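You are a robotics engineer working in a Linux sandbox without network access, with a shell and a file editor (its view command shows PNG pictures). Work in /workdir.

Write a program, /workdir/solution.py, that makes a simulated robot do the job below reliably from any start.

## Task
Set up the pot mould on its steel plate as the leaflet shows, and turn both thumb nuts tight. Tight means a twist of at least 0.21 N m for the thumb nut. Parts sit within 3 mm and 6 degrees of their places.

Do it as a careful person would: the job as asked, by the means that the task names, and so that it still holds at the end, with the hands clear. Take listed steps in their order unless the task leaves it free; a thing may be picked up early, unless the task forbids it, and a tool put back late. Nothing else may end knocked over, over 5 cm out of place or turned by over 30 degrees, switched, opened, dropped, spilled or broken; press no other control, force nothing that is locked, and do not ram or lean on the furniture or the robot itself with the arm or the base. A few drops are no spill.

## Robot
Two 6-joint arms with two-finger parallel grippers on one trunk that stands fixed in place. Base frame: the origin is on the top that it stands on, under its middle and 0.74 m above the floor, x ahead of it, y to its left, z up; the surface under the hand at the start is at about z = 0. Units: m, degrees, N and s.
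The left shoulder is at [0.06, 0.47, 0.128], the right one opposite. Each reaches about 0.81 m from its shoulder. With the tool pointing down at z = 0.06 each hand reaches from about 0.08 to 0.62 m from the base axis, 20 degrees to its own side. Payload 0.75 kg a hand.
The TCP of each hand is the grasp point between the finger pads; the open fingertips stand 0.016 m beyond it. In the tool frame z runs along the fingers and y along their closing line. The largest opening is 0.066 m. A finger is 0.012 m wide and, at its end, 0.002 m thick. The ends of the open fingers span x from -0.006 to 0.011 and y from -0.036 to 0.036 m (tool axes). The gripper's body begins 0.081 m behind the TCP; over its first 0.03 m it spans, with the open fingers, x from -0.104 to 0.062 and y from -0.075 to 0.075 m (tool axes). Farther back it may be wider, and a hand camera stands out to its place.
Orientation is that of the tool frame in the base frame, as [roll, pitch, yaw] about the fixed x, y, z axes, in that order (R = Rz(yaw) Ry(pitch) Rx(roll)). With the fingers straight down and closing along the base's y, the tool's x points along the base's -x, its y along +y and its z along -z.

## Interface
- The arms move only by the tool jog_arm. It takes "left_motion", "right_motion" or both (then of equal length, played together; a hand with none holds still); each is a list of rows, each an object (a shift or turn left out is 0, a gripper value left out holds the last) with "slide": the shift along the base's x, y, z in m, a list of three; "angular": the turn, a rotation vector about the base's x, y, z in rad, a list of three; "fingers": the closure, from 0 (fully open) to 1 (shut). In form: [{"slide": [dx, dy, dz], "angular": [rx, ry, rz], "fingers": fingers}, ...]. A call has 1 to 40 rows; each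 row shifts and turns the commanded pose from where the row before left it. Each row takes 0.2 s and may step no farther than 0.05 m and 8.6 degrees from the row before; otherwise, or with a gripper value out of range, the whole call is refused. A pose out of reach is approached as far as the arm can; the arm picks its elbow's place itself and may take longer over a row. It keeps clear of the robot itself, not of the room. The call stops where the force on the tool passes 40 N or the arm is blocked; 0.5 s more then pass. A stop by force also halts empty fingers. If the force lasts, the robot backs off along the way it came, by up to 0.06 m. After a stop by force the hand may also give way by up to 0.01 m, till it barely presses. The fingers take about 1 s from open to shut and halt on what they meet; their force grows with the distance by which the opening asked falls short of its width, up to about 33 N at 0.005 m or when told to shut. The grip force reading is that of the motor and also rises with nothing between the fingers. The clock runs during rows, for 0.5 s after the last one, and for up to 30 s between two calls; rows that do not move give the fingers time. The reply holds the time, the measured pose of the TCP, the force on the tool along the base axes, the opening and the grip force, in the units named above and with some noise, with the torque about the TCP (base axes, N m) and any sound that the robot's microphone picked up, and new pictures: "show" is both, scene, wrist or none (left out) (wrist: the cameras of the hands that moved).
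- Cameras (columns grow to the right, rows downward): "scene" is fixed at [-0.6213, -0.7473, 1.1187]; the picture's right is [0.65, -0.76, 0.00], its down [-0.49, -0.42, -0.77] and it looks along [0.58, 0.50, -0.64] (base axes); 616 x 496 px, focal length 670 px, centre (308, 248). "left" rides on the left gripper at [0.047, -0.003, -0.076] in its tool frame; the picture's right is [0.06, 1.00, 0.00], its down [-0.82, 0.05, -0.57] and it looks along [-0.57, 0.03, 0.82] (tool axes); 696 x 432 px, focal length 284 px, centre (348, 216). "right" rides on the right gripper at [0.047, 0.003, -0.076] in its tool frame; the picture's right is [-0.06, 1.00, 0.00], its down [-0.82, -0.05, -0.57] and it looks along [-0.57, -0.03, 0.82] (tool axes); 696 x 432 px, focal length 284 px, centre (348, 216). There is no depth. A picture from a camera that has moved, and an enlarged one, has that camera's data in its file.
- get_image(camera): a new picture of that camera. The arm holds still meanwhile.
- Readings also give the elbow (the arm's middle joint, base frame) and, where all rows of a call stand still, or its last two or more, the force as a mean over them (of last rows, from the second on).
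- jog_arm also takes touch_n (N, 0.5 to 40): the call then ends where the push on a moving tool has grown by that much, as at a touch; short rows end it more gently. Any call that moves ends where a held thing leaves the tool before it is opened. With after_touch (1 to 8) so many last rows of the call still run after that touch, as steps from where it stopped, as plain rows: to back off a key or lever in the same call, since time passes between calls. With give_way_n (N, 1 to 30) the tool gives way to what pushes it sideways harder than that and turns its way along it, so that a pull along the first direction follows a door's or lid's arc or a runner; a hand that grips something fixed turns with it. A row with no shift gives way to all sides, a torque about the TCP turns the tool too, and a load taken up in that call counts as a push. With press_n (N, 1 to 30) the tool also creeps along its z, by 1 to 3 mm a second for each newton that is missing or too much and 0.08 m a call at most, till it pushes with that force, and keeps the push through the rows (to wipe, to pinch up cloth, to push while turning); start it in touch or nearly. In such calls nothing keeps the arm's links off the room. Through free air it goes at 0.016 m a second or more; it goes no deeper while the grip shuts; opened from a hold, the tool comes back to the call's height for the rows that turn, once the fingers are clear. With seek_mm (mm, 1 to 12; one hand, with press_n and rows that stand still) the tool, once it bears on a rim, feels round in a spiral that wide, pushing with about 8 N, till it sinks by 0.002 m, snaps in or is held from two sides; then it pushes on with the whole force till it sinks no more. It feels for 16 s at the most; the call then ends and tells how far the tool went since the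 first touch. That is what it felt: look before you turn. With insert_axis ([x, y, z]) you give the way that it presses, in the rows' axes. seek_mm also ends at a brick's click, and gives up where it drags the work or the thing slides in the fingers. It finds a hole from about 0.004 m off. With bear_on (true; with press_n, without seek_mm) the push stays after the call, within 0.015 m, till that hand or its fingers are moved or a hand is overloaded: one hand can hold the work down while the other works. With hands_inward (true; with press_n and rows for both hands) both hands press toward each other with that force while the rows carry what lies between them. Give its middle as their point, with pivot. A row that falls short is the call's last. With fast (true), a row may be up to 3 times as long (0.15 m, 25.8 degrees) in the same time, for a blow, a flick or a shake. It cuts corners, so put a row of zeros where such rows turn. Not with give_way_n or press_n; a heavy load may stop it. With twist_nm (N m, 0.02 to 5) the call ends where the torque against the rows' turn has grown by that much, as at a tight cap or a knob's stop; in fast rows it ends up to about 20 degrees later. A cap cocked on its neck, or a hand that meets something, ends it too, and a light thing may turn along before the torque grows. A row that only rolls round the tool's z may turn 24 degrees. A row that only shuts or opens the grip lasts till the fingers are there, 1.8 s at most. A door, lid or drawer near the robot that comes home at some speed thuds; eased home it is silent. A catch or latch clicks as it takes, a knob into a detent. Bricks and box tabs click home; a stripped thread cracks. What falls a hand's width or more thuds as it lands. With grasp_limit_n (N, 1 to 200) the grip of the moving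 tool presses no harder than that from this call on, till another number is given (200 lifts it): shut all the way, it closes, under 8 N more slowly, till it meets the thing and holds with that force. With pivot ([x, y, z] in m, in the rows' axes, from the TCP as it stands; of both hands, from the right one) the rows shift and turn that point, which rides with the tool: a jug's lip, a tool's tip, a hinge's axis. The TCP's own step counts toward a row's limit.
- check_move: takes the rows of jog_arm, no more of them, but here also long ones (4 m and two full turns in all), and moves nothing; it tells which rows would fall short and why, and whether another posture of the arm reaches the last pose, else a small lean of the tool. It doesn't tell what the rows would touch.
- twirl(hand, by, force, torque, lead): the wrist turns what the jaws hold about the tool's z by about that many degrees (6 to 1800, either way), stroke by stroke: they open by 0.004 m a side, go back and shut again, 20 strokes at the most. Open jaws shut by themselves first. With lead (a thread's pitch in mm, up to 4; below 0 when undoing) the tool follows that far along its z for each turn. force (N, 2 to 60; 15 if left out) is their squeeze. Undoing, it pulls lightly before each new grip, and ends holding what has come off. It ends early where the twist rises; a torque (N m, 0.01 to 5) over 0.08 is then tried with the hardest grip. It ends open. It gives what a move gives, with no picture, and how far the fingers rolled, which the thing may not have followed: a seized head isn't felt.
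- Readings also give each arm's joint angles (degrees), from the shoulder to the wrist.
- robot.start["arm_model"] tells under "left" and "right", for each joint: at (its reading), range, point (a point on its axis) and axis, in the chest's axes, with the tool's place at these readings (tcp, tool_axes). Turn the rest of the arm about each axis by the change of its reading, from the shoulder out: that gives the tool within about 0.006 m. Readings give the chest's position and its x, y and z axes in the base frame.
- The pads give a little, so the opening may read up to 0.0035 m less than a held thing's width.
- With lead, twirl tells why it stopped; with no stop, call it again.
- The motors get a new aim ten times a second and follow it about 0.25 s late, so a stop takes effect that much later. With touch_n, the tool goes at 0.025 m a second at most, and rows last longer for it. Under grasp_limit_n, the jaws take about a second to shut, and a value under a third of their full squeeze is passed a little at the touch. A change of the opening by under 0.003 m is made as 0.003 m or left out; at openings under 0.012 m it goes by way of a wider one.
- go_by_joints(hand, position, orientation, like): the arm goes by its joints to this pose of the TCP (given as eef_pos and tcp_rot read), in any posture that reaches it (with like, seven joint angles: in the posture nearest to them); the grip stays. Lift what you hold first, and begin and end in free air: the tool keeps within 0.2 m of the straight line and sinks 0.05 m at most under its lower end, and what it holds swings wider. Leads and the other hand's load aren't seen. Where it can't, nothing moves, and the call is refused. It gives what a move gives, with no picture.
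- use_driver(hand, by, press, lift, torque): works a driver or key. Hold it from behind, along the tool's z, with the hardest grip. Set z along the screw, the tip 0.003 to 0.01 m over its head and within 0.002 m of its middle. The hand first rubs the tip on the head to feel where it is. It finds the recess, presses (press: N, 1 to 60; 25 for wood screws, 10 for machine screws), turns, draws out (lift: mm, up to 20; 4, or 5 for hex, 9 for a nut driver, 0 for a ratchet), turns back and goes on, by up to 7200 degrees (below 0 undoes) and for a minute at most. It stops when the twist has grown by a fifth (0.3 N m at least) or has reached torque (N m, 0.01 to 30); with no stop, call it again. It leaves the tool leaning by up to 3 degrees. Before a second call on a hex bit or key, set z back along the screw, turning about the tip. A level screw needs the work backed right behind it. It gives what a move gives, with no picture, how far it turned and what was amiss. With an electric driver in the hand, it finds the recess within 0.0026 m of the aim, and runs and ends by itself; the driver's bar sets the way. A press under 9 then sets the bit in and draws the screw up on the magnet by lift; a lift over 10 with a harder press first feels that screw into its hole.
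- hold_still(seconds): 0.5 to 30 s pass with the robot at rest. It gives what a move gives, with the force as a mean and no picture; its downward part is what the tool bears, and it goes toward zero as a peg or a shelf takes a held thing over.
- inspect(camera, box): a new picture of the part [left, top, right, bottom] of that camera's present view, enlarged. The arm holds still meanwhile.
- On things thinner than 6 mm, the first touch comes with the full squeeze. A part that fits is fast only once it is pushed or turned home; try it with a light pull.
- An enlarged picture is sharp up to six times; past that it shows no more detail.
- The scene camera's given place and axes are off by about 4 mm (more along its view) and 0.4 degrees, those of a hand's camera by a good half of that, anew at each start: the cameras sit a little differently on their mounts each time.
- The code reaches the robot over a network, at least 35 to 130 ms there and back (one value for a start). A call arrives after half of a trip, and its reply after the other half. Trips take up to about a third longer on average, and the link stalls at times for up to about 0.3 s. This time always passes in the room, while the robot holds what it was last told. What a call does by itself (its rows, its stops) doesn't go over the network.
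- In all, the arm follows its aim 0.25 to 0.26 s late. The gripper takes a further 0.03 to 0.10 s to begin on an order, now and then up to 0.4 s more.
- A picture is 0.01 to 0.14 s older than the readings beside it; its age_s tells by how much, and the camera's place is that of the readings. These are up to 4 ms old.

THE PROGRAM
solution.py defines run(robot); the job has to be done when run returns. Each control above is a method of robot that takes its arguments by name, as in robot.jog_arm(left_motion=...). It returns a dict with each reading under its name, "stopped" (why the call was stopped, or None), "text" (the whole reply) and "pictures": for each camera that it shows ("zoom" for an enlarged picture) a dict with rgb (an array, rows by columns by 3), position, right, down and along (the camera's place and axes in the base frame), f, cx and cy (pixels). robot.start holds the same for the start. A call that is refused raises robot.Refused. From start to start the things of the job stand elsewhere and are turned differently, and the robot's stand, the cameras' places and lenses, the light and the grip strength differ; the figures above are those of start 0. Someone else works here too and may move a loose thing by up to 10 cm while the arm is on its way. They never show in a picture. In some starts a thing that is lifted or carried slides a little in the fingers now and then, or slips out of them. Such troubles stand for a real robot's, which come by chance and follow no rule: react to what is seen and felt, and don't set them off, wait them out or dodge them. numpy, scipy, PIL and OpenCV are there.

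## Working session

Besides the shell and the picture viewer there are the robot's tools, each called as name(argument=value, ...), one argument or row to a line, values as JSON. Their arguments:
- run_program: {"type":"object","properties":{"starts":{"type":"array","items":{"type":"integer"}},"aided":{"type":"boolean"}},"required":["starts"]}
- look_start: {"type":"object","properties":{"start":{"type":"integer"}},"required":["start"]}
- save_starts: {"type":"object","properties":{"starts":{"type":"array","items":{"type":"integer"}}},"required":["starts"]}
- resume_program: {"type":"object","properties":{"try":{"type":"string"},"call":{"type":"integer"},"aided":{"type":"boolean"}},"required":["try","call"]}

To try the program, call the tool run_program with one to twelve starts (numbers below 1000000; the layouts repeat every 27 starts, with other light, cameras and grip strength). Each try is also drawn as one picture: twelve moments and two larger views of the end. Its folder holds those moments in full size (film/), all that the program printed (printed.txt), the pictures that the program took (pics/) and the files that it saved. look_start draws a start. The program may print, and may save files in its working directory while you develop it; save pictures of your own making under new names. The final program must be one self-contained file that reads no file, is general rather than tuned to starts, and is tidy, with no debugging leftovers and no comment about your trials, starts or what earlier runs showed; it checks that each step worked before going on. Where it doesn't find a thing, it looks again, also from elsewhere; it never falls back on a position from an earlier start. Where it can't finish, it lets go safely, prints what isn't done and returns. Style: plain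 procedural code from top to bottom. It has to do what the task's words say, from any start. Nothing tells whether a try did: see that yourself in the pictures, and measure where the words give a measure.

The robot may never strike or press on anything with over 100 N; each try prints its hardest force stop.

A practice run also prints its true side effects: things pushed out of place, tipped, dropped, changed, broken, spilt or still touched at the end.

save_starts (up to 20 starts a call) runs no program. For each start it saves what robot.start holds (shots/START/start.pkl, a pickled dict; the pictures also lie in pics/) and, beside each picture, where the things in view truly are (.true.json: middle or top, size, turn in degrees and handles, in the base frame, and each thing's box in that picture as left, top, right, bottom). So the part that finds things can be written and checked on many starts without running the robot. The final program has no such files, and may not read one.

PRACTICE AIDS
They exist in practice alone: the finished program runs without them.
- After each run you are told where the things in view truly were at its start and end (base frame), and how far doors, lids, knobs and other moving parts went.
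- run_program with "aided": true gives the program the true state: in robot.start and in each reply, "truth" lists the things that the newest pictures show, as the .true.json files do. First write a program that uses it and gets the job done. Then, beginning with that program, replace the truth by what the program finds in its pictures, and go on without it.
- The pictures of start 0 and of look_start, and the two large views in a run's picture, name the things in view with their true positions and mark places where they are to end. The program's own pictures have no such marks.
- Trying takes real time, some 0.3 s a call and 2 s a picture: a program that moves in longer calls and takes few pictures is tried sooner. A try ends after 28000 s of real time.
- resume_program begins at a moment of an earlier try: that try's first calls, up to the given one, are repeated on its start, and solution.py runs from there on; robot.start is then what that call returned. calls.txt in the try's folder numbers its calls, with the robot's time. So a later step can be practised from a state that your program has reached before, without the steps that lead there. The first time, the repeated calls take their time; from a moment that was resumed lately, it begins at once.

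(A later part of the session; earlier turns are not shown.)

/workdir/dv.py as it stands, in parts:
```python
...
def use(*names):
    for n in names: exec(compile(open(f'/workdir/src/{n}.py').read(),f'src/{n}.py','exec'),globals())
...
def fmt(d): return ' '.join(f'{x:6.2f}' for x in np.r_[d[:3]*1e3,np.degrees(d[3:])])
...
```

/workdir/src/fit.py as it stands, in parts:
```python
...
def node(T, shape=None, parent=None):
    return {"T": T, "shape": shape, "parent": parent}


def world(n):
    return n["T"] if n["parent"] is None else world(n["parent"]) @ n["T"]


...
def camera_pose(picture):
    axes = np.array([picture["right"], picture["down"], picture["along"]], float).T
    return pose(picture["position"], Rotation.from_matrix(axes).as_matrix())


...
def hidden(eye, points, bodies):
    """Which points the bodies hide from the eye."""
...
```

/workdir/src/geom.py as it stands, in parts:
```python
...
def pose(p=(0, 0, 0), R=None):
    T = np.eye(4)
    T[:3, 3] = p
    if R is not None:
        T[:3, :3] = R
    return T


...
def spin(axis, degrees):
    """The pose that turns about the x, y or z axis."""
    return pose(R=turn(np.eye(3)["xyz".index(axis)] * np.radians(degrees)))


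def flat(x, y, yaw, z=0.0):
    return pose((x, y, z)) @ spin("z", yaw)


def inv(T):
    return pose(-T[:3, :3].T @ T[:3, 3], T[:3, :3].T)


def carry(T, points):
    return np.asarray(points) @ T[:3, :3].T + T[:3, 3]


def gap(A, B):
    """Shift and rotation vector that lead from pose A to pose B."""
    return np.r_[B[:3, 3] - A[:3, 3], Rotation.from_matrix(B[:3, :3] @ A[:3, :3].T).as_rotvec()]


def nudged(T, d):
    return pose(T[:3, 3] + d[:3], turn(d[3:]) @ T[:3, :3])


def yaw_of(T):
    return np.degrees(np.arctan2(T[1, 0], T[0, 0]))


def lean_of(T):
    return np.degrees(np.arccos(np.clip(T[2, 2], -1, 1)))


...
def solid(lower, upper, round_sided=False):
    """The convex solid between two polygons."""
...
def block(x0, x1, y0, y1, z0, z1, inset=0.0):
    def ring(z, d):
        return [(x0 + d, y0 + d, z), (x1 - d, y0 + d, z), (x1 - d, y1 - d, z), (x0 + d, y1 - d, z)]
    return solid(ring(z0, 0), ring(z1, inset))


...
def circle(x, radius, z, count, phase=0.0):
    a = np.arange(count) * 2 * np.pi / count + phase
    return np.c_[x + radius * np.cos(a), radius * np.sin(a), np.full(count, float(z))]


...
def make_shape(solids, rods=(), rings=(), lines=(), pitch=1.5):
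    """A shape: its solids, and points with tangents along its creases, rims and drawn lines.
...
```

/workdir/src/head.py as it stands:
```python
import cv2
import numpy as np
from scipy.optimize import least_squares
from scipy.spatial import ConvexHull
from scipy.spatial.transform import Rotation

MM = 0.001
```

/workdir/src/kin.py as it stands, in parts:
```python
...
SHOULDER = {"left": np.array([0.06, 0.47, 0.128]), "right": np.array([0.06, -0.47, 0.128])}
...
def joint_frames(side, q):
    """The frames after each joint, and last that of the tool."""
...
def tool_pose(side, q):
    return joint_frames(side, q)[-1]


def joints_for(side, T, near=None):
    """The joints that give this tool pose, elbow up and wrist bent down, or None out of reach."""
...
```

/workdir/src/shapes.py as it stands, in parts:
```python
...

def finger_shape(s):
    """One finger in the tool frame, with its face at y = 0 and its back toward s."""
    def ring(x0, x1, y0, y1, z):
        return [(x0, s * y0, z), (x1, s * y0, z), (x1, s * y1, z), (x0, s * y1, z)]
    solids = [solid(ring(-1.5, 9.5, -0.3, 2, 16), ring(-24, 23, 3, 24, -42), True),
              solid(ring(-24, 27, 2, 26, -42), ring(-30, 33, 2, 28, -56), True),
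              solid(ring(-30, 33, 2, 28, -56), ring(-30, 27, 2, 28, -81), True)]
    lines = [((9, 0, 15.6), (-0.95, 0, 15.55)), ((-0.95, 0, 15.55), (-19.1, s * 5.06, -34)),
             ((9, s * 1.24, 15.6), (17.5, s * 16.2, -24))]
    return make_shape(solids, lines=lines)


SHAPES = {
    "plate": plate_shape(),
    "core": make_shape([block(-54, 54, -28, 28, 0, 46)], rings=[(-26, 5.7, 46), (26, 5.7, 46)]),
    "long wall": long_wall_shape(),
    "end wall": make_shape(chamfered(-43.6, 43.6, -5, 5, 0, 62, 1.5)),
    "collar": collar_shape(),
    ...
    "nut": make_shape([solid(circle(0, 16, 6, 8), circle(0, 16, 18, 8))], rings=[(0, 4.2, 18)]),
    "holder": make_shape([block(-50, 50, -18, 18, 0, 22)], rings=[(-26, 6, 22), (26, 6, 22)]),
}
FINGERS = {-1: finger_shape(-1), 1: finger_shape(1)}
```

View /workdir/v/a.png

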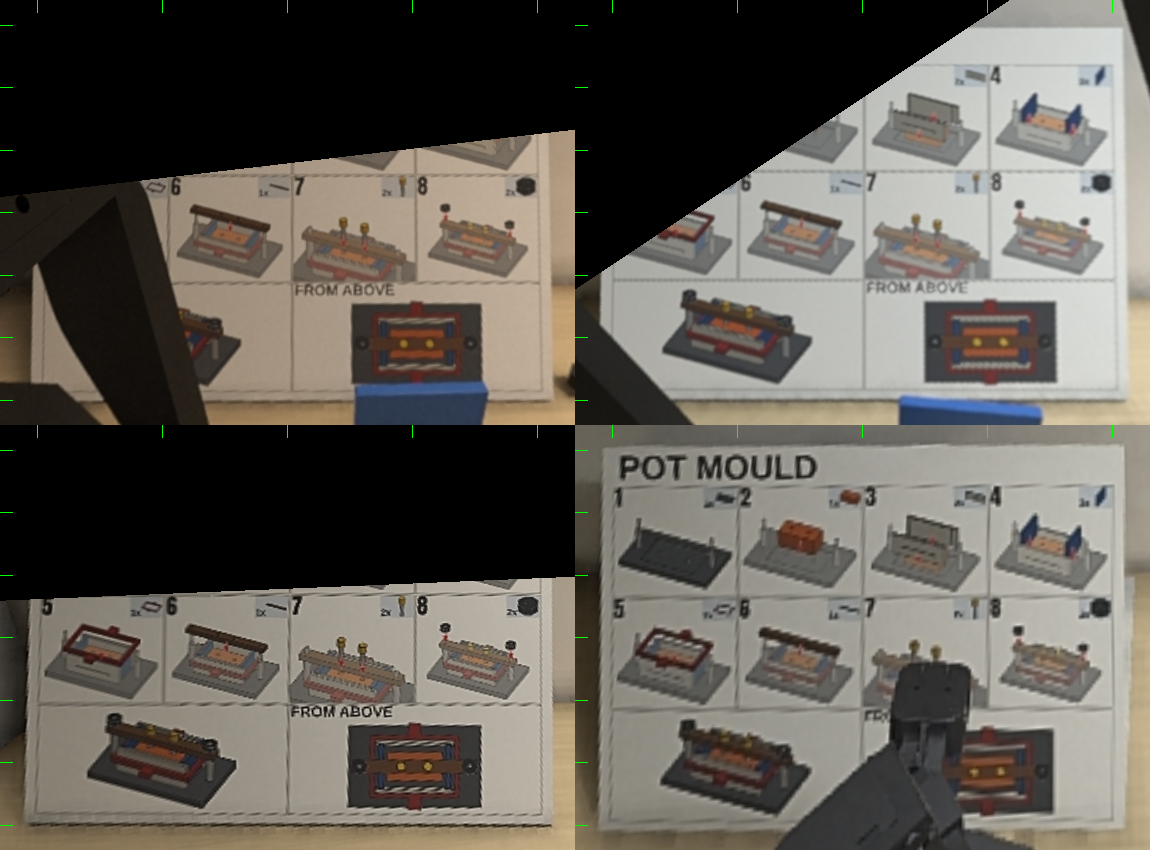

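```bash
cd /workdir; python3 - <<'E'
s=open('src/shapes.py').read()
s=s.replace('''def finger_shape(s):''','''def leaflet_shape():
    def on_board(x, up):
        return x, -96.5 + up * np.sin(np.radians(28)), 3 + up * np.cos(np.radians(28))
    solids = [solid([on_board(-210, 0), on_board(210, 0), (210, 96.5, 3), (-210, 96.5, 3)],
                    [on_board(-210, 297), on_board(210, 297), (210, 48, 265), (-210, 48, 265)], True)]
    lines = [(on_board(-210, up), on_board(210, up)) for up in (0, 96, 182, 268, 297)]
    lines += [(on_board(x, 0), on_board(x, 297)) for x in (-210, 210)]
    lines += [(on_board(x, up), on_board(x, 268)) for x, up in ((-100, 96), (0, 10), (100, 96))]
    return make_shape(solids, lines=lines, pitch=4)


def fixture_shape():
    """The camera mast and the arms' feet."""
    solids = [solid(circle(0, 55, 0, 10), circle(0, 55, 85, 10), True),
              solid(circle(0, 30, 85, 8), circle(-170, 30, 550, 8), True), block(-210, -40, -60, 60, 550, 740)]
    for y in (-470, 470):
        solids += [solid(circle(60, radius, 0, 8) + (0, y, 0), circle(60, radius, top, 8) + (0, y, 0), True)
                   for radius, top in ((108, 22), (75, 165))] + [block(-140, 0, y - 60, y + 60, 0, 50)]
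    return make_shape(solids, pitch=1000)


def finger_shape(s):''')
s=s.replace('''    "holder": make_shape([block(-50, 50, -18, 18, 0, 22)], rings=[(-26, 6, 22), (26, 6, 22)]),
''','''    "holder": make_shape([block(-50, 50, -18, 18, 0, 22)], rings=[(-26, 6, 22), (26, 6, 22)]),
    "leaflet": leaflet_shape(),
''')
s+='''FIXTURES = fixture_shape()
UPPER_ARM_SHAPE = make_shape([block(-22, 22, -54, 54, 0, 322), block(22, 85, -54, 54, 275, 322)], pitch=1000)
FOREARM_SHAPE = make_shape([block(-28, 28, -50, 50, -28, 200), block(-36, 36, -45, 45, 200, 330)], pitch=1000)
HAND_SHAPE = make_shape([block(-36, 36, -75, 75, -130, -81), block(-36, 36, -42, 42, -220, -130),
                         block(-104, -36, -26, 26, -145, -81), block(36, 62, -15, 15, -111, -81)], pitch=1000)
'''
open('src/shapes.py','w').write(s)
g=open('src/geom.py').read()
g=g.replace('''def yaw_of(T):''','''def lifted(T, height):
    return pose(T[:3, 3] + (0, 0, height), T[:3, :3])


def yaw_of(T):''')
open('src/geom.py','w').write(g)
E
cat > src/arm.py <<'E'
# ---------------------------------------------------------------- the arms' state and plain moves
# An arm's "q" are its true joints: those that it reads plus the errors found by sight. Its "trim"
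# is what the last look showed the hand to be off from there.

FRICTION = np.radians([0.1, 0.73, 0.35, 0.03, 0.05, 0.1])
FULL_OPENING = 0.066
ARMS, THINGS, CELL = {}, [], {}


class Failed(Exception):
    pass


def read_pose(reply, side):
    angles = Rotation.from_euler("xyz", reply[side + "_tcp_rot"], degrees=True)
    return pose(reply[side + "_eef_pos"], angles.as_matrix())


def new_arm(side, start):
    hand, read = node(pose(), HAND_SHAPE), read_pose(start, side)
    mount = inv(read) @ camera_pose(start["pictures"][side])
    joints = joints_for(side, read)
    arm = {"side": side, "hand": hand, "given mount": mount, "camera": node(mount, None, hand),
           "fingers": {s: node(pose(), FINGERS[s], hand) for s in FINGERS}, "held": None,
           "opening": FULL_OPENING, "errors": np.zeros(12), "trim": pose(),
           "read": joints, "command": joints, "aim": joints, "way": np.ones(6), "bias": np.zeros(6)}
    update_arm(arm, read)
    return arm


def other_arm(arm):
    return ARMS["right" if arm["side"] == "left" else "left"]


def true_pose(side, read, errors):
    return tool_pose(side, read + errors[:6]) @ nudged(pose(), errors[6:])


def update_arm(arm, read=None):
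    joints = None if read is None else joints_for(arm["side"], read, arm["read"])
    if joints is not None:
        arm["read"] = joints
    arm["q"] = arm["read"] + arm["errors"][:6]
    arm["hand"]["T"] = arm["trim"] @ true_pose(arm["side"], arm["read"], arm["errors"])
    for s, finger in arm["fingers"].items():
        finger["T"] = pose((0, s * arm["opening"] / 2, 0))


def keep_trim(arm):
    """Go on from the pose at which the hand was just seen."""
    arm["trim"] = arm["hand"]["T"] @ inv(true_pose(arm["side"], arm["read"], arm["errors"]))


def joints_to(arm, T):
    """The true joints that bring the hand to this pose."""
    q = joints_for(arm["side"], inv(arm["trim"]) @ T @ inv(nudged(pose(), arm["errors"][6:])))
    if q is None:
        raise Failed("a pose is out of reach")
    return q


def take_reply(reply):
    for side, arm in ARMS.items():
        arm["opening"] = reply[side + "_gripper_width"]
        update_arm(arm, read_pose(reply, side))
    CELL["time"] = reply["time_s"]  #DEV
    CELL["reply"] = reply  #DEV


def rows_between(side, a, b, stride):
    count = 1
    while True:
        poses = [tool_pose(side, a + (b - a) * k / count) for k in range(count + 1)]
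        steps = np.array([gap(A, B) for A, B in zip(poses, poses[1:])])
        excess = max(np.linalg.norm(steps[:, :3], axis=1).max() / stride,
                     np.linalg.norm(steps[:, 3:], axis=1).max() / min(0.14, 0.03 + 5 * stride))
        if excess <= 1:
            return [{"slide": step[:3].tolist(), "angular": step[3:].tolist()} for step in steps]
        count = max(count + 1, int(count * excess))


def move(arm, waypoints, stride=0.03, learn=1.0, opening=None):
    """Lead the arm through these joints, making up for friction and sag. Tells whether it went all the way.

    learn is the part of the remaining error that later moves take for sag."""
    side, rows = arm["side"], []
    for q in waypoints:
        aim = q - arm["errors"][:6]
        arm["way"] = np.where(abs(aim - arm["aim"]) > 4e-4, np.sign(aim - arm["aim"]), arm["way"])
        command = aim + arm["bias"] + FRICTION * arm["way"]
        rows += rows_between(side, arm["command"], command, stride)
        arm["aim"], arm["command"] = aim, command
    if opening is not None:
        rows[0]["fingers"] = float(np.clip(1 - opening / FULL_OPENING, 0, 1))
    rows.append({})
    for first in range(0, len(rows), 40):
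        reply = CELL["robot"].jog_arm(**{side + "_motion": rows[first:first + 40]})
        take_reply(reply)
        log_move(arm, rows, reply)  #DEV
        if reply["stopped"] or "out of reach" in reply["text"]:
            arm["aim"] = arm["command"] = arm["read"]
            return False
    arm["bias"] = arm["bias"] + learn * np.clip(arm["aim"] - arm["read"], -0.04, 0.04)
    return True


def aimed_pose(arm):
    return arm["trim"] @ true_pose(arm["side"], arm["aim"], arm["errors"])


def slide(arm, goal, stride=0.01, learn=0.0):
    """Move the hand in a straight line."""
    start = aimed_pose(arm)
    d = gap(start, goal)
    count = int(max(np.linalg.norm(d[:3]), 0.15 * np.linalg.norm(d[3:])) / stride) + 1
    shares = np.r_[0.25, 1:count + 1] / count
    return move(arm, [joints_to(arm, nudged(start, d * share)) for share in shares], 2 * stride, learn)


def sideways_miss(arm, goal, points):
    """How far these points of the tool frame lie beside their places at the goal."""
    return np.linalg.norm((carry(arm["hand"]["T"], points) - carry(goal, points))[:, :2], axis=1).max()


def settle(arm, goal, points, tolerance):
    """Come down on the goal with every joint sliding, again and again, till the points are over their places."""
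    q, above = joints_to(arm, goal), joints_to(arm, lifted(goal, 0.01))
    run_up = above - np.where(q >= above - 4e-4, 1, -1) * np.radians(0.55)
    for attempt in range(7):
        move(arm, [run_up, run_up, above, above, (above + q) / 2, q], 0.008, 0.7 if attempt else 1.0)
        miss = max(sideways_miss(arm, goal, points), abs(gap(arm["hand"]["T"], goal)[2]) / 3)
        log("   settle", fmt(gap(goal, arm["hand"]["T"])), f"miss {miss * 1e3:.2f}")  #DEV
        if miss < tolerance * (1 + 0.15 * attempt):
            return


def set_fingers(arm, opening):
    row = {"fingers": float(np.clip(1 - opening / FULL_OPENING, 0, 1))}
    take_reply(CELL["robot"].jog_arm(**{arm["side"] + "_motion": [row, {}, {}]}))
    log_move(arm, [row], CELL["reply"])  #DEV
E
cat > src/room.py <<'E'
# ---------------------------------------------------------------- keeping clear
# The moving arm is covered by balls (x, y, z, radius), which are tried against the shapes.

LOWEST_JOINTS = np.radians([-165, -90, 42, -115, 14, -166])
HIGHEST_JOINTS = np.radians([165, 63, 160, 115, 119, 166])
LEVERS = np.array([0.55, 0.55, 0.45, 0.22, 0.28, 0.13])
SIDE_LIMIT = 0.6
TRAVEL_ROOM = 0.016


def balls(xs, ys, zs, radius):
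    return np.array([(x, y, z, radius) for x in xs for y in ys for z in zs], float) * MM


UPPER_ARM_BALLS = np.r_[balls([0], [-30, 30], [160, 205, 250, 297], 27), balls([58], [-30, 30], [297], 27)]
FOREARM_BALLS = balls([0], [0], [50, 100, 150, 200, 250, 300], 50)
HAND_BALLS = np.r_[balls([-20, 20], [-58, -20, 20, 58], [-97, -120], 21), balls([0], [0], [-160], 48),
                   balls([-58, -84], [-7, 7], [-99, -127], 25), balls([47], [0], [-90], 21)]
FINGER_BALLS = MM * np.array([(x, y, 15 - d, 1) for d in (0, 7, 14, 22, 31, 42, 56, 75)
                              for x in np.linspace(max(min(-5, -0.39 * d), -30), min(10 + 0.26 * d, 32), 3)
                              for y in (1, min(1 + 0.38 * d, 27))])


def moved_balls(T, some):
    return np.c_[carry(T, some[:, :3]), some[:, 3]]


def gripper_balls(opening):
    finger = FINGER_BALLS + (0, opening / 2, 0, 0)
    return np.r_[HAND_BALLS, finger, finger * (1, -1, 1, 1)]


def load_balls(shape, in_hand):
    points = np.r_[shape["corners"][::2], shape["points"][::8]]
    return moved_balls(in_hand, np.c_[points, np.zeros(len(points))])


def arm_bodies(arm, q=None):
    """The arm's shapes with its load, as it stands or at these joints."""
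    frames = joint_frames(arm["side"], arm["q"] if q is None else q)
    bodies = [arm["hand"], *arm["fingers"].values()] + ([arm["held"]] if arm["held"] else [])
    if q is not None:
        bodies = [node(frames[6] @ inv(arm["hand"]["T"]) @ world(body), body["shape"]) for body in bodies]
    return bodies + [node(frames[1], UPPER_ARM_SHAPE), node(frames[2], FOREARM_SHAPE)]


def standing(*but):
    """The fixtures and all known things that no hand holds."""
    left_out = [arm["held"] for arm in ARMS.values()] + list(but)
    return [CELL["fixtures"]] + [t for t in THINGS if t["T"] is not None and not any(t is u for u in left_out)]


def room_between(some, bodies):
    """The least distance of the balls from the bodies, up to 5 cm."""
    least = 0.05
    for body in bodies:
        shape = body["shape"]
        p = carry(inv(world(body)), some[:, :3])
        near = np.linalg.norm(p - shape["middle"], axis=1) - some[:, 3] < shape["radius"] + least
        if near.any():
            depth = p[near] @ shape["planes"][:, :3].T + shape["planes"][:, 3]
            least = min(least, (np.maximum.reduceat(depth, shape["firsts"], 1).min(1) - some[near, 3]).min())
    return least


def room_at(side, q, tool_balls, bodies):
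    """How far the arm keeps from the bodies, the table, the room's walls and itself."""
    frames = joint_frames(side, q)
    upper, tool = moved_balls(frames[1], UPPER_ARM_BALLS), moved_balls(frames[6], tool_balls)
    some = np.r_[upper, moved_balls(frames[2], FOREARM_BALLS), tool]
    table, walls = some[:, 2] - some[:, 3], np.minimum(SIDE_LIMIT - some[:, 1], CELL["back limit"] - some[:, 0])
    return min(room_between(some, bodies), 3 * table.min(), (walls - some[:, 3]).min() + TRAVEL_ROOM,
               room_between(tool, [node(frames[1], UPPER_ARM_SHAPE)]))


def reachable(side, T):
    """The joints for this tool pose if they are well within their ranges, else None."""
    q = joints_for(side, T)
    return q if q is not None and (q > LOWEST_JOINTS).all() and (q < HIGHEST_JOINTS).all() else None


def carried_balls(arm):
    held = arm["held"]
    some = gripper_balls(arm["opening"])
    return some if held is None else np.r_[some, load_balls(held["shape"], held["T"])]


def route(arm, goal):
    """Joints to pass through on a clear way to the goal, or None."""
    side, start, some = arm["side"], arm["q"], carried_balls(arm)
    bodies = standing() + arm_bodies(other_arm(arm))
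    tight = [(q, room_at(side, q, some, bodies) - 0.003) for q in (start, goal)]

    def length(*stops):
        return np.linalg.norm(np.diff(stops, axis=0) * LEVERS, axis=1).sum()

    def clear(q):
        needed = min([TRAVEL_ROOM] + [room + 0.15 * length(q, end) for end, room in tight])
        return room_at(side, q, some, bodies) >= needed

    def open_between(a, b):
        shares = np.linspace(0, 1, int(length(a, b) / 0.014) + 2)
        return all(clear(a + (b - a) * share) for k in range(4) for share in shares[(2 + k) % 4::4])

    if open_between(start, goal):
        return [goal]
    random = np.random.default_rng(0)
    vias = start + random.uniform(-0.1, 1.1, (260, 1)) * (goal - start)
    vias += random.normal(size=(260, 6)) * random.uniform(0.1, 0.7, (260, 1)) + (0, -0.1, -0.15, 0, 0, 0)
    from_start, to_goal = [], []
    for via in sorted(np.clip(vias, LOWEST_JOINTS, HIGHEST_JOINTS), key=lambda q: length(start, q, goal)):
        if not clear(via):
            continue
        leaves, arrives = open_between(start, via), open_between(via, goal)
        if leaves and arrives:
            return [via, goal]
        from_start += [via] * leaves
        to_goal += [via] * arrives
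    pairs = sorted(((a, b) for a in from_start for b in to_goal), key=lambda pair: length(start, *pair, goal))
    return next(([a, b, goal] for a, b in pairs[:150] if open_between(a, b)), None)


def travel(arm, goal, opening=None):
    """Go to these joints by a clear way. Tells whether the arm got there."""
    arm["trim"] = pose()
    update_arm(arm)
    for _ in range(3):
        stops = route(arm, goal)
        if stops is None:
            log("  no route", arm["side"], np.degrees(arm["q"]).round(), np.degrees(goal).round())  #DEV
            return False
        ease = np.linspace(0, 1, 8)[1:] ** 2 * (3 - 2 * np.linspace(0, 1, 8)[1:])
        legs = [a + (b - a) * share for a, b in zip([arm["q"]] + stops, stops) for share in ease]
        if move(arm, legs, opening=opening):
            return True
    return False
E
cat > src/plan.py <<'E'
# ---------------------------------------------------------------- choosing grips and viewpoints

PAD = np.array([2, 0, 6]) * MM
SIGHT_LEAN = 10
# For each kind: the width between the pads, the further opening that frees it, the places for the
# pads' middle with a cost for each, and the headings of the tool's x.
GRIPS = {
    "core": (56, 10, [((0, 0, 33), 0)], (0, 180)),
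    "long wall": (12, 7, [((x, 0, 50), abs(x) / 25) for x in (0, -15, 15, -30, 30)], (0, 180)),
    "end wall": (10, 6, [((x, 0, 54), abs(x) / 20) for x in (0, -12, 12)], (0, 180)),
    "collar": (24, 8, [((0, y, 11.5), 0) for y in (-73, 73)], (90, 270)),
    "bar": (26, 10, [((x, 0, 12.5), abs(x) / 15) for x in (0, -15, 15)], (0, 180)),
    "pin": (17.8, 10, [((0, 0, 57), 0)], range(0, 360, 30)),
    "nut": (29.6, 9, [((0, 0, 17), 0)], np.arange(22.5, 360, 45)),
}
TILTS = (0, -10, 10, -20, 20, -28, 28, -36, 36, -44, 44)


def grips_of(kind):
    """Tool poses in the part's frame, each with its cost."""
    _, _, places, headings = GRIPS[kind]
    return [(pose(np.array(place) * MM + (0, 0, abs(tilt) * 0.02 * MM)) @ spin("z", heading) @ spin("y", tilt)
             @ spin("x", 180) @ pose(-PAD), cost + (tilt / 25) ** 2)
            for place, cost in places for heading in headings for tilt in TILTS]


def strain(q):
    """A cost that grows as the joints near the ends of their ranges."""
    slack = np.degrees(np.minimum(q - LOWEST_JOINTS, HIGHEST_JOINTS - q))
    return (np.maximum(1 - slack / 18, 0) ** 2).sum() + (q[3] / 1.5) ** 2 + 0.2 * (q[5] / np.pi) ** 2


def way_up(side, part, place, grip, opening, room, rise):
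    """The joints from the grip on a part at this place straight up into the open, or None if that way isn't clear."""
    gripper, bodies = gripper_balls(opening), standing(part)
    loaded = np.r_[gripper, load_balls(part["shape"], inv(grip))]
    path = []
    for height in np.arange(0, 0.17, 0.012):
        q = reachable(side, lifted(place @ grip, height))
        if q is None or room_at(side, q, gripper, bodies) < min(room + 0.05 * height, TRAVEL_ROOM):
            return None
        path.append(q)
        if height >= rise and room_at(side, q, loaded, bodies) >= TRAVEL_ROOM:
            return path
    return None


def best_move(part, start, ends, sides=("left", "right"), most_tilt=90):
    """The easiest way for one hand to take the part from the start to one of the ends, or None."""
    width, release = np.array(GRIPS[part["kind"]][:2]) * MM
    options = []
    for side in sides:
        for number, (grip, cost) in enumerate(grips_of(part["kind"])):
            first = reachable(side, lifted(start @ grip, 0.05))
            for end in ends if first is not None else ():
                last = reachable(side, lifted(end @ grip, 0.05))
                if last is not None and 180 - lean_of(end @ grip) <= most_tilt:
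                    total = cost + strain(first) + strain(last) + 0.1 * abs(first[5] - last[5])
                    options.append((total, side, number, grip, end))
    options.sort(key=lambda option: option[0])
    best = None
    for spare, room, extra in ((0.016, 0.005, 0), (0.008, 0.002, 1.0)):
        opening, ways = min(width + spare, FULL_OPENING), {}
        for cost, side, number, grip, end in options[:200]:
            if best and cost + extra >= best["cost"]:
                break
            if (side, number) not in ways:
                ways[side, number] = way_up(side, part, start, grip, opening, room, 0.06)
            down = ways[side, number] and way_up(side, part, end, grip, width + release, 0.0008, 0.048)
            if down:
                best = {"cost": cost + extra, "side": side, "grip": grip, "end": end, "opening": opening,
                        "up": ways[side, number], "down": down}
    return best


def free_spots(part):
    """Places on the table between the arms with room for the part and the fingers, the nearest first."""
    bodies = standing(part)
    spots = [flat(x, y, yaw) for x in np.arange(0.12, 0.5, 0.035) for y in np.arange(-0.2, 0.25, 0.035)
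             for yaw in ((0,) if part["kind"] in ("pin", "nut") else (0, 45, 90, 135))]
    spots.sort(key=lambda T: max(np.linalg.norm(T[:2, 3] - shoulder[:2]) for shoulder in SHOULDER.values()))
    around = load_balls(part["shape"], pose())
    return [T for T in spots if T[0, 3] < CELL["back limit"] - 0.12 and room_between(moved_balls(T, around), bodies) > 0.03]


def plan_move(part, seats, most_tilt=90):
    """The next move of the part: to one of its seats, or first to a spot from which that is easier."""
    start = world(part)
    best = best_move(part, start, seats, most_tilt=most_tilt)
    if best:
        best["seated"] = True
    for spot in free_spots(part)[:40] if not best or best["cost"] > 3.5 else ():
        turns = range(0, 360, 45) if part["kind"] in ("pin", "nut") else (0, 180)
        onward = best_move(part, spot, seats, most_tilt=most_tilt)
        if not onward or (best and onward["cost"] + 2.5 > best["cost"]):
            continue
        first = best_move(part, start, [spot @ spin("z", yaw) for yaw in turns])
        if first and (not best or first["cost"] + onward["cost"] + 2.5 < best["cost"]):
            best = dict(first, cost=first["cost"] + onward["cost"] + 2.5, seated=False)
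            if best["cost"] < 4:
                break
    return best


def viewpoint(arm, point, distance, dip, bodies, heading=None, roll=0):
    """Joints at which the camera has the point clear above its fingers, about from this distance, dip and heading."""
    side, some = arm["side"], carried_balls(arm)
    outward = np.degrees(np.arctan2(*(point - SHOULDER[side])[1::-1]))
    heading = outward if heading is None else heading
    options = []
    for swing, drop, stretch, twist in itertools.product((0, -20, 20, -45, 45, -80, 80), (0, -12, 12, -27, 27, 42),
                                                         (1, 0.8, 1.25), (0, -35, 35, -80, 80)):
        sight = pose(point) @ spin("z", heading + swing) @ spin("y", 90 + dip + drop) @ pose((0, 0, -distance * stretch))
        q = reachable(side, sight @ spin("z", roll + twist) @ spin("y", SIGHT_LEAN) @ pose(-arm["camera"]["T"][:3, 3]))
        if q is not None:
            cost = (swing / 35) ** 2 + (drop / 20) ** 2 + ((stretch - 1) / 0.3) ** 2 + (twist / 45) ** 2 + strain(q)
            options.append((cost, q, sight[:3, 3]))
    tall = [body for body in bodies if world(body)[2, 3] + body["shape"]["corners"][:, 2].max() > 0.2]
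    for _, q, eye in sorted(options, key=lambda option: option[0])[:150]:
        if room_at(side, q, some, bodies) >= 0.03 and not hidden(eye, point[None], tall)[0]:
            return q
    return None
E
sed -i 's/^import cv2/import itertools\n\nimport cv2/' src/head.py
cat > t10.py <<'E'
import dv; dv.use('shapes','kin','arm','room','plan')
from dv import *
import time
dv.log=print
KIND={'mould plate':'plate','mould core':'core','clamp bar':'bar','drain pin':'pin','thumb nut':'nut','pin holder':'holder'}
def setup(s):
    st=pickle.load(open(f'shots/{s}/start.pkl','rb')); THINGS.clear(); CELL['fixtures']=node(pose(),FIXTURES)
    for h in('left','right'): ARMS[h]=new_arm(h,st)
    for t in json.load(open(f'shots/{s}/pics/000_scene.true.json'))['things']:
        k=KIND.get(t['name'],t['name']); T=flat(*t['centre'][:2],t['yaw'])
        if k=='long wall': T=T@pose((0,.002,0))
        THINGS.append(dict(node(T,SHAPES[k]),kind=k))
        if k=='leaflet': CELL['back limit']=t['centre'][0]+.0965
    return st
def seats(k):
    if k=='core': return [[flat(0,0,y,.01) for y in(0,180)]]
    if k=='long wall': return [[spin('z',y)@flat(0,-.0465,0,.01) for y in(0,180)]]*2
    if k=='end wall': return [[flat(x,0,y,.01) for x in(-.066,.066) for y in(90,270)]]*2
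    if k=='collar': return [[flat(0,0,y,.039) for y in(0,180)]]
    if k=='bar': return [[flat(0,0,y,.072) for y in(0,180)]]
    if k=='pin': return [[flat(x,0,y,.041) for x in(-.026,.026) for y in range(0,360,30)]]*2
    if k=='nut': return [[flat(x,0,y,.086) for x in(-.108,.108) for y in range(0,360,45)]]*2
if __name__=='__main__':
  for s in map(int,sys.argv[1:]):
    setup(s); plate=[t for t in THINGS if t['kind']=='plate'][0]; out=[]; t0=time.time()
    for k in('core','long wall','end wall','collar','bar','pin','nut'):
        todo=[t for t in THINGS if t['kind']==k]; S=[plate['T']@x for x in seats(k)[0]]
        while todo:
            P=[(plan_move(t,S,5 if k=='nut' else 90),i) for i,t in enumerate(todo)]; P=[p for p in P if p[0]]
            if not P: out.append(k+':NONE'); break
            p,i=min(P,key=lambda x:x[0]['cost']); t=todo[i]
            out.append(f"{k[:2]}{'' if p['seated'] else '~'}:{p['side'][0]}{180-lean_of(p['grip']):.0f}/{p['cost']:.1f}"); t['T']=p['end']
            if p['seated']: todo.pop(i); S=[x for x in S if np.linalg.norm(x[:3,3]-p['end'][:3,3])>.01]
            if len(out)>20: break
    print(s,f'{time.time()-t0:.0f}s',' '.join(out),flush=True)
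E
(python3 t10.py $(seq 0 13) > v/p1.txt 2>&1 &  python3 t10.py $(seq 14 26) > v/p2.txt 2>&1; wait); cat v/p1.txt v/p2.txt
```

```text
0 2s co:r0/0.1 lo:l10/0.4 lo:l28/2.0 en:l0/0.4 en~:l0/2.6 en:r0/0.1 co:r0/1.1 ba:l20/2.0 pi:r10/0.2 pi:l28/1.8 nu:l0/0.0 nu~:r20/3.6 nu:r0/0.0
1 1s co:r0/0.1 lo:r0/0.1 lo:l28/2.5 en:l20/0.9 en~:l0/2.8 en:r0/0.1 co:r0/1.2 ba:r0/0.5 pi:l20/1.2 pi:l36/2.6 nu:r0/0.0 nu:l0/0.4
2 5s co:r0/0.1 lo:l10/0.4 lo:r36/4.4 en:l10/0.2 en:l28/1.9 co:r0/1.1 bar:NONE pi:l10/0.4 pi:l20/1.1 nu:l0/0.1 nu~:r10/3.4 nu:r0/0.6
3 2s co:r0/0.2 lo:l0/0.0 lo:l0/0.2 en:l0/0.2 en:l36/2.7 co:r0/1.3 ba:l0/0.1 pi:l0/0.0 pi:l10/0.2 nu:l0/0.0 nu~:r10/2.9 nu:r0/0.0
4 19s co:r0/0.1 lo:l0/0.2 lo:l10/0.3 en:l0/0.2 en:l36/2.6 co:r0/1.2 ba:l0/0.2 pi:l0/0.0 pi:l44/3.8 nu:l0/0.0 nu~:l10/2.7 nu:r0/0.0
5 1s co:r0/0.1 lo:r28/2.0 lo:l36/2.6 en:l28/1.9 en~:l0/2.6 en:r0/0.0 co:r0/1.1 ba:r0/0.1 pi:l28/1.3 pi:l36/3.1 nu:l0/0.8 nu~:l0/2.5 nu:r0/0.0
6 2s core:NONE lo:l10/0.3 lo:l20/1.0 en:l0/0.2 en~:l0/2.6 en:r0/0.1 co:r0/1.2 ba:r0/0.1 pi:l10/0.2 pi:l20/1.0 nu:l0/0.0 nu~:l0/2.6 nu:r0/0.0
7 1s co:r0/0.1 lo:l20/1.1 lo:l20/1.6 en:l0/0.4 en~:l0/3.6 en:r10/1.0 co:r0/1.0 ba:r0/0.1 pi:l20/0.7 pi:l28/1.5 nu:l0/0.0 nu~:r10/2.9 nu:r0/0.0
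8 1s co:r0/0.1 lo:l20/1.3 lo:l28/2.0 en:l20/1.0 en~:l10/3.3 en:r0/0.1 co:r0/1.2 ba:r0/0.1 pi:l20/1.1 pi:l36/2.6 nu:l0/0.3 nu:r0/0.7
9 1s co:r0/0.2 lo:l0/0.0 lo:l10/0.4 en:l0/0.2 en:l36/3.2 co:r0/1.2 ba:l0/0.3 pi:l0/0.0 pi:l10/0.5 nu:l0/0.0 nu:r0/0.0
10 8s co:r0/0.2 lo:l10/0.8 lo:l20/1.2 en:l0/0.2 en~:l0/2.6 en:r0/0.0 co:r0/1.1 ba:r0/0.1 pi:l20/0.7 pi:l28/1.7 nu:l0/0.0 nu~:r28/4.5 nu:r0/0.0
11 1s co:r0/0.0 lo:l10/0.2 lo:l36/2.8 en:l0/0.2 en:l28/1.9 co:r0/1.2 ba:l0/1.0 pi:l0/0.0 pi:r10/0.5 nu:l0/0.0 nu~:r20/3.2 nu:r0/0.0
12 7s co:r0/0.2 lo~:l0/2.6 lo:r0/0.1 lo:l36/3.7 en:r20/0.8 en~:l0/3.1 en:r10/0.5 co:r0/1.2 ba:r0/1.1 pi:r10/0.2 pi~:l0/2.7 pi:r10/0.2 nu:r0/0.0 nut:NONE
13 1s co:r0/0.1 lo:l10/0.3 lo:l28/1.6 en:l0/0.3 en~:l0/2.8 en:r0/0.1 co:r0/1.1 ba:r0/0.0 pi:l10/0.6 pi:l28/1.5 nu:l0/0.1 nu~:r10/3.1 nu:r0/0.0
14 2s co:r10/0.2 lo:l20/1.3 lo:l36/2.7 en:l20/1.0 en~:l0/2.6 en:r0/0.0 co:r0/1.1 ba:r10/1.4 pi:l28/1.7 pi:l36/2.8 nu:l0/0.8 nu~:l10/2.7 nu:r0/0.0
15 2s co:r0/0.1 lo:l20/0.8 lo:l28/1.9 en:l10/0.5 en~:l0/2.6 en:r0/0.0 co:r0/1.2 ba:r0/0.1 pi:l20/0.7 pi:l28/2.1 nu:l0/0.0 nu~:l0/2.5 nu:r0/0.0
16 4s co:r0/0.0 lo:l10/0.3 lo:l10/0.5 en:l0/0.2 en~:l10/4.3 en:r28/1.6 co:r0/1.1 ba:r0/0.1 pi~:l20/3.3 pi:l10/0.2 pi:l20/1.0 nu:r0/0.0 nu~:r20/3.4 nu:l0/0.0
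17 3s co:r0/0.0 lo:l0/0.0 lo:l36/3.4 en:l0/0.2 en:l28/1.7 co:r0/1.1 ba:r0/0.0 pi:l0/0.0 pi:l10/0.2 nu~:l10/2.8 nu:r0/0.0 nu~:r28/4.0 nu:l0/0.0
18 3s co:r0/0.2 lo:r0/0.2 lo:l10/0.8 en:l0/0.3 en~:l20/4.1 en:r0/0.2 co:r0/1.2 ba:r0/0.1 pi:l20/0.7 pi:l28/1.5 nu:l0/0.0 nu~:r20/3.3 nu:r0/0.0
19 2s co:r10/0.3 lo:l10/0.5 lo:l28/2.5 en:l10/0.3 en~:l0/2.6 en:r0/0.1 co:r0/1.2 ba:r10/1.6 pi:l20/0.9 pi:l28/2.0 nu:l0/0.1 nu~:r28/4.0 nu:r0/0.0
20 7s co:r10/0.3 lo:r20/1.3 lo~:l0/2.8 lo:r0/0.5 en:r28/2.0 en~:l0/5.6 en:r36/2.9 co:r0/1.1 ba:r10/1.7 pi~:l0/2.7 pi:r10/0.2 pi~:l10/3.7 pi:r20/1.0 nu:r0/0.7 nut:NONE
21 1s co:r0/0.1 lo:l10/0.6 lo:l28/1.7 en:l0/0.4 en~:l0/2.7 en:r0/0.1 co:r0/1.2 ba:r0/0.0 pi:l20/0.7 pi:l28/1.5 nu:r0/0.0 nu:l0/0.0
22 3s co:r0/0.1 lo:l10/0.3 lo~:l28/4.4 lo:l0/0.1 en:l0/0.2 en~:l0/3.4 en:r20/0.9 co:r0/1.1 ba:r0/0.0 pi:l0/0.1 pi:l10/0.5 nu:l0/0.0 nu:r0/0.6
23 1s co:r0/0.0 lo:l0/0.3 lo:l20/0.9 en:l0/0.2 en:l20/1.1 co:r0/1.1 ba:l0/0.8 pi:l10/0.2 pi:l10/0.8 nu:l0/0.0 nu~:l0/2.5 nu:r0/0.0
24 7s co:r10/0.3 lo:l10/0.5 lo:l36/3.9 en:l10/0.4 en~:l0/2.6 en:r0/0.0 co:r0/1.0 ba:r10/1.4 pi:l20/0.8 pi:l28/1.8 nu:l0/0.1 nu~:r20/3.3 nu:r0/0.0
25 1s co:r0/0.1 lo:l10/0.2 lo:l0/0.4 en:l0/0.2 en:l36/3.1 co:r0/1.1 ba:l0/0.2 pi:l0/0.0 pi:l10/0.2 nu:l0/0.0 nu~:l10/3.0 nu:r0/0.0
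26 8s co:r0/0.1 lo:l10/0.5 lo:r28/2.2 en:l0/0.3 en~:l0/2.8 en:r0/0.1 co:r0/1.1 ba:r0/0.0 pi:r20/0.9 pi:l28/1.7 nu:l0/0.0 nu~:r28/4.5 nu:r0/0.0
```

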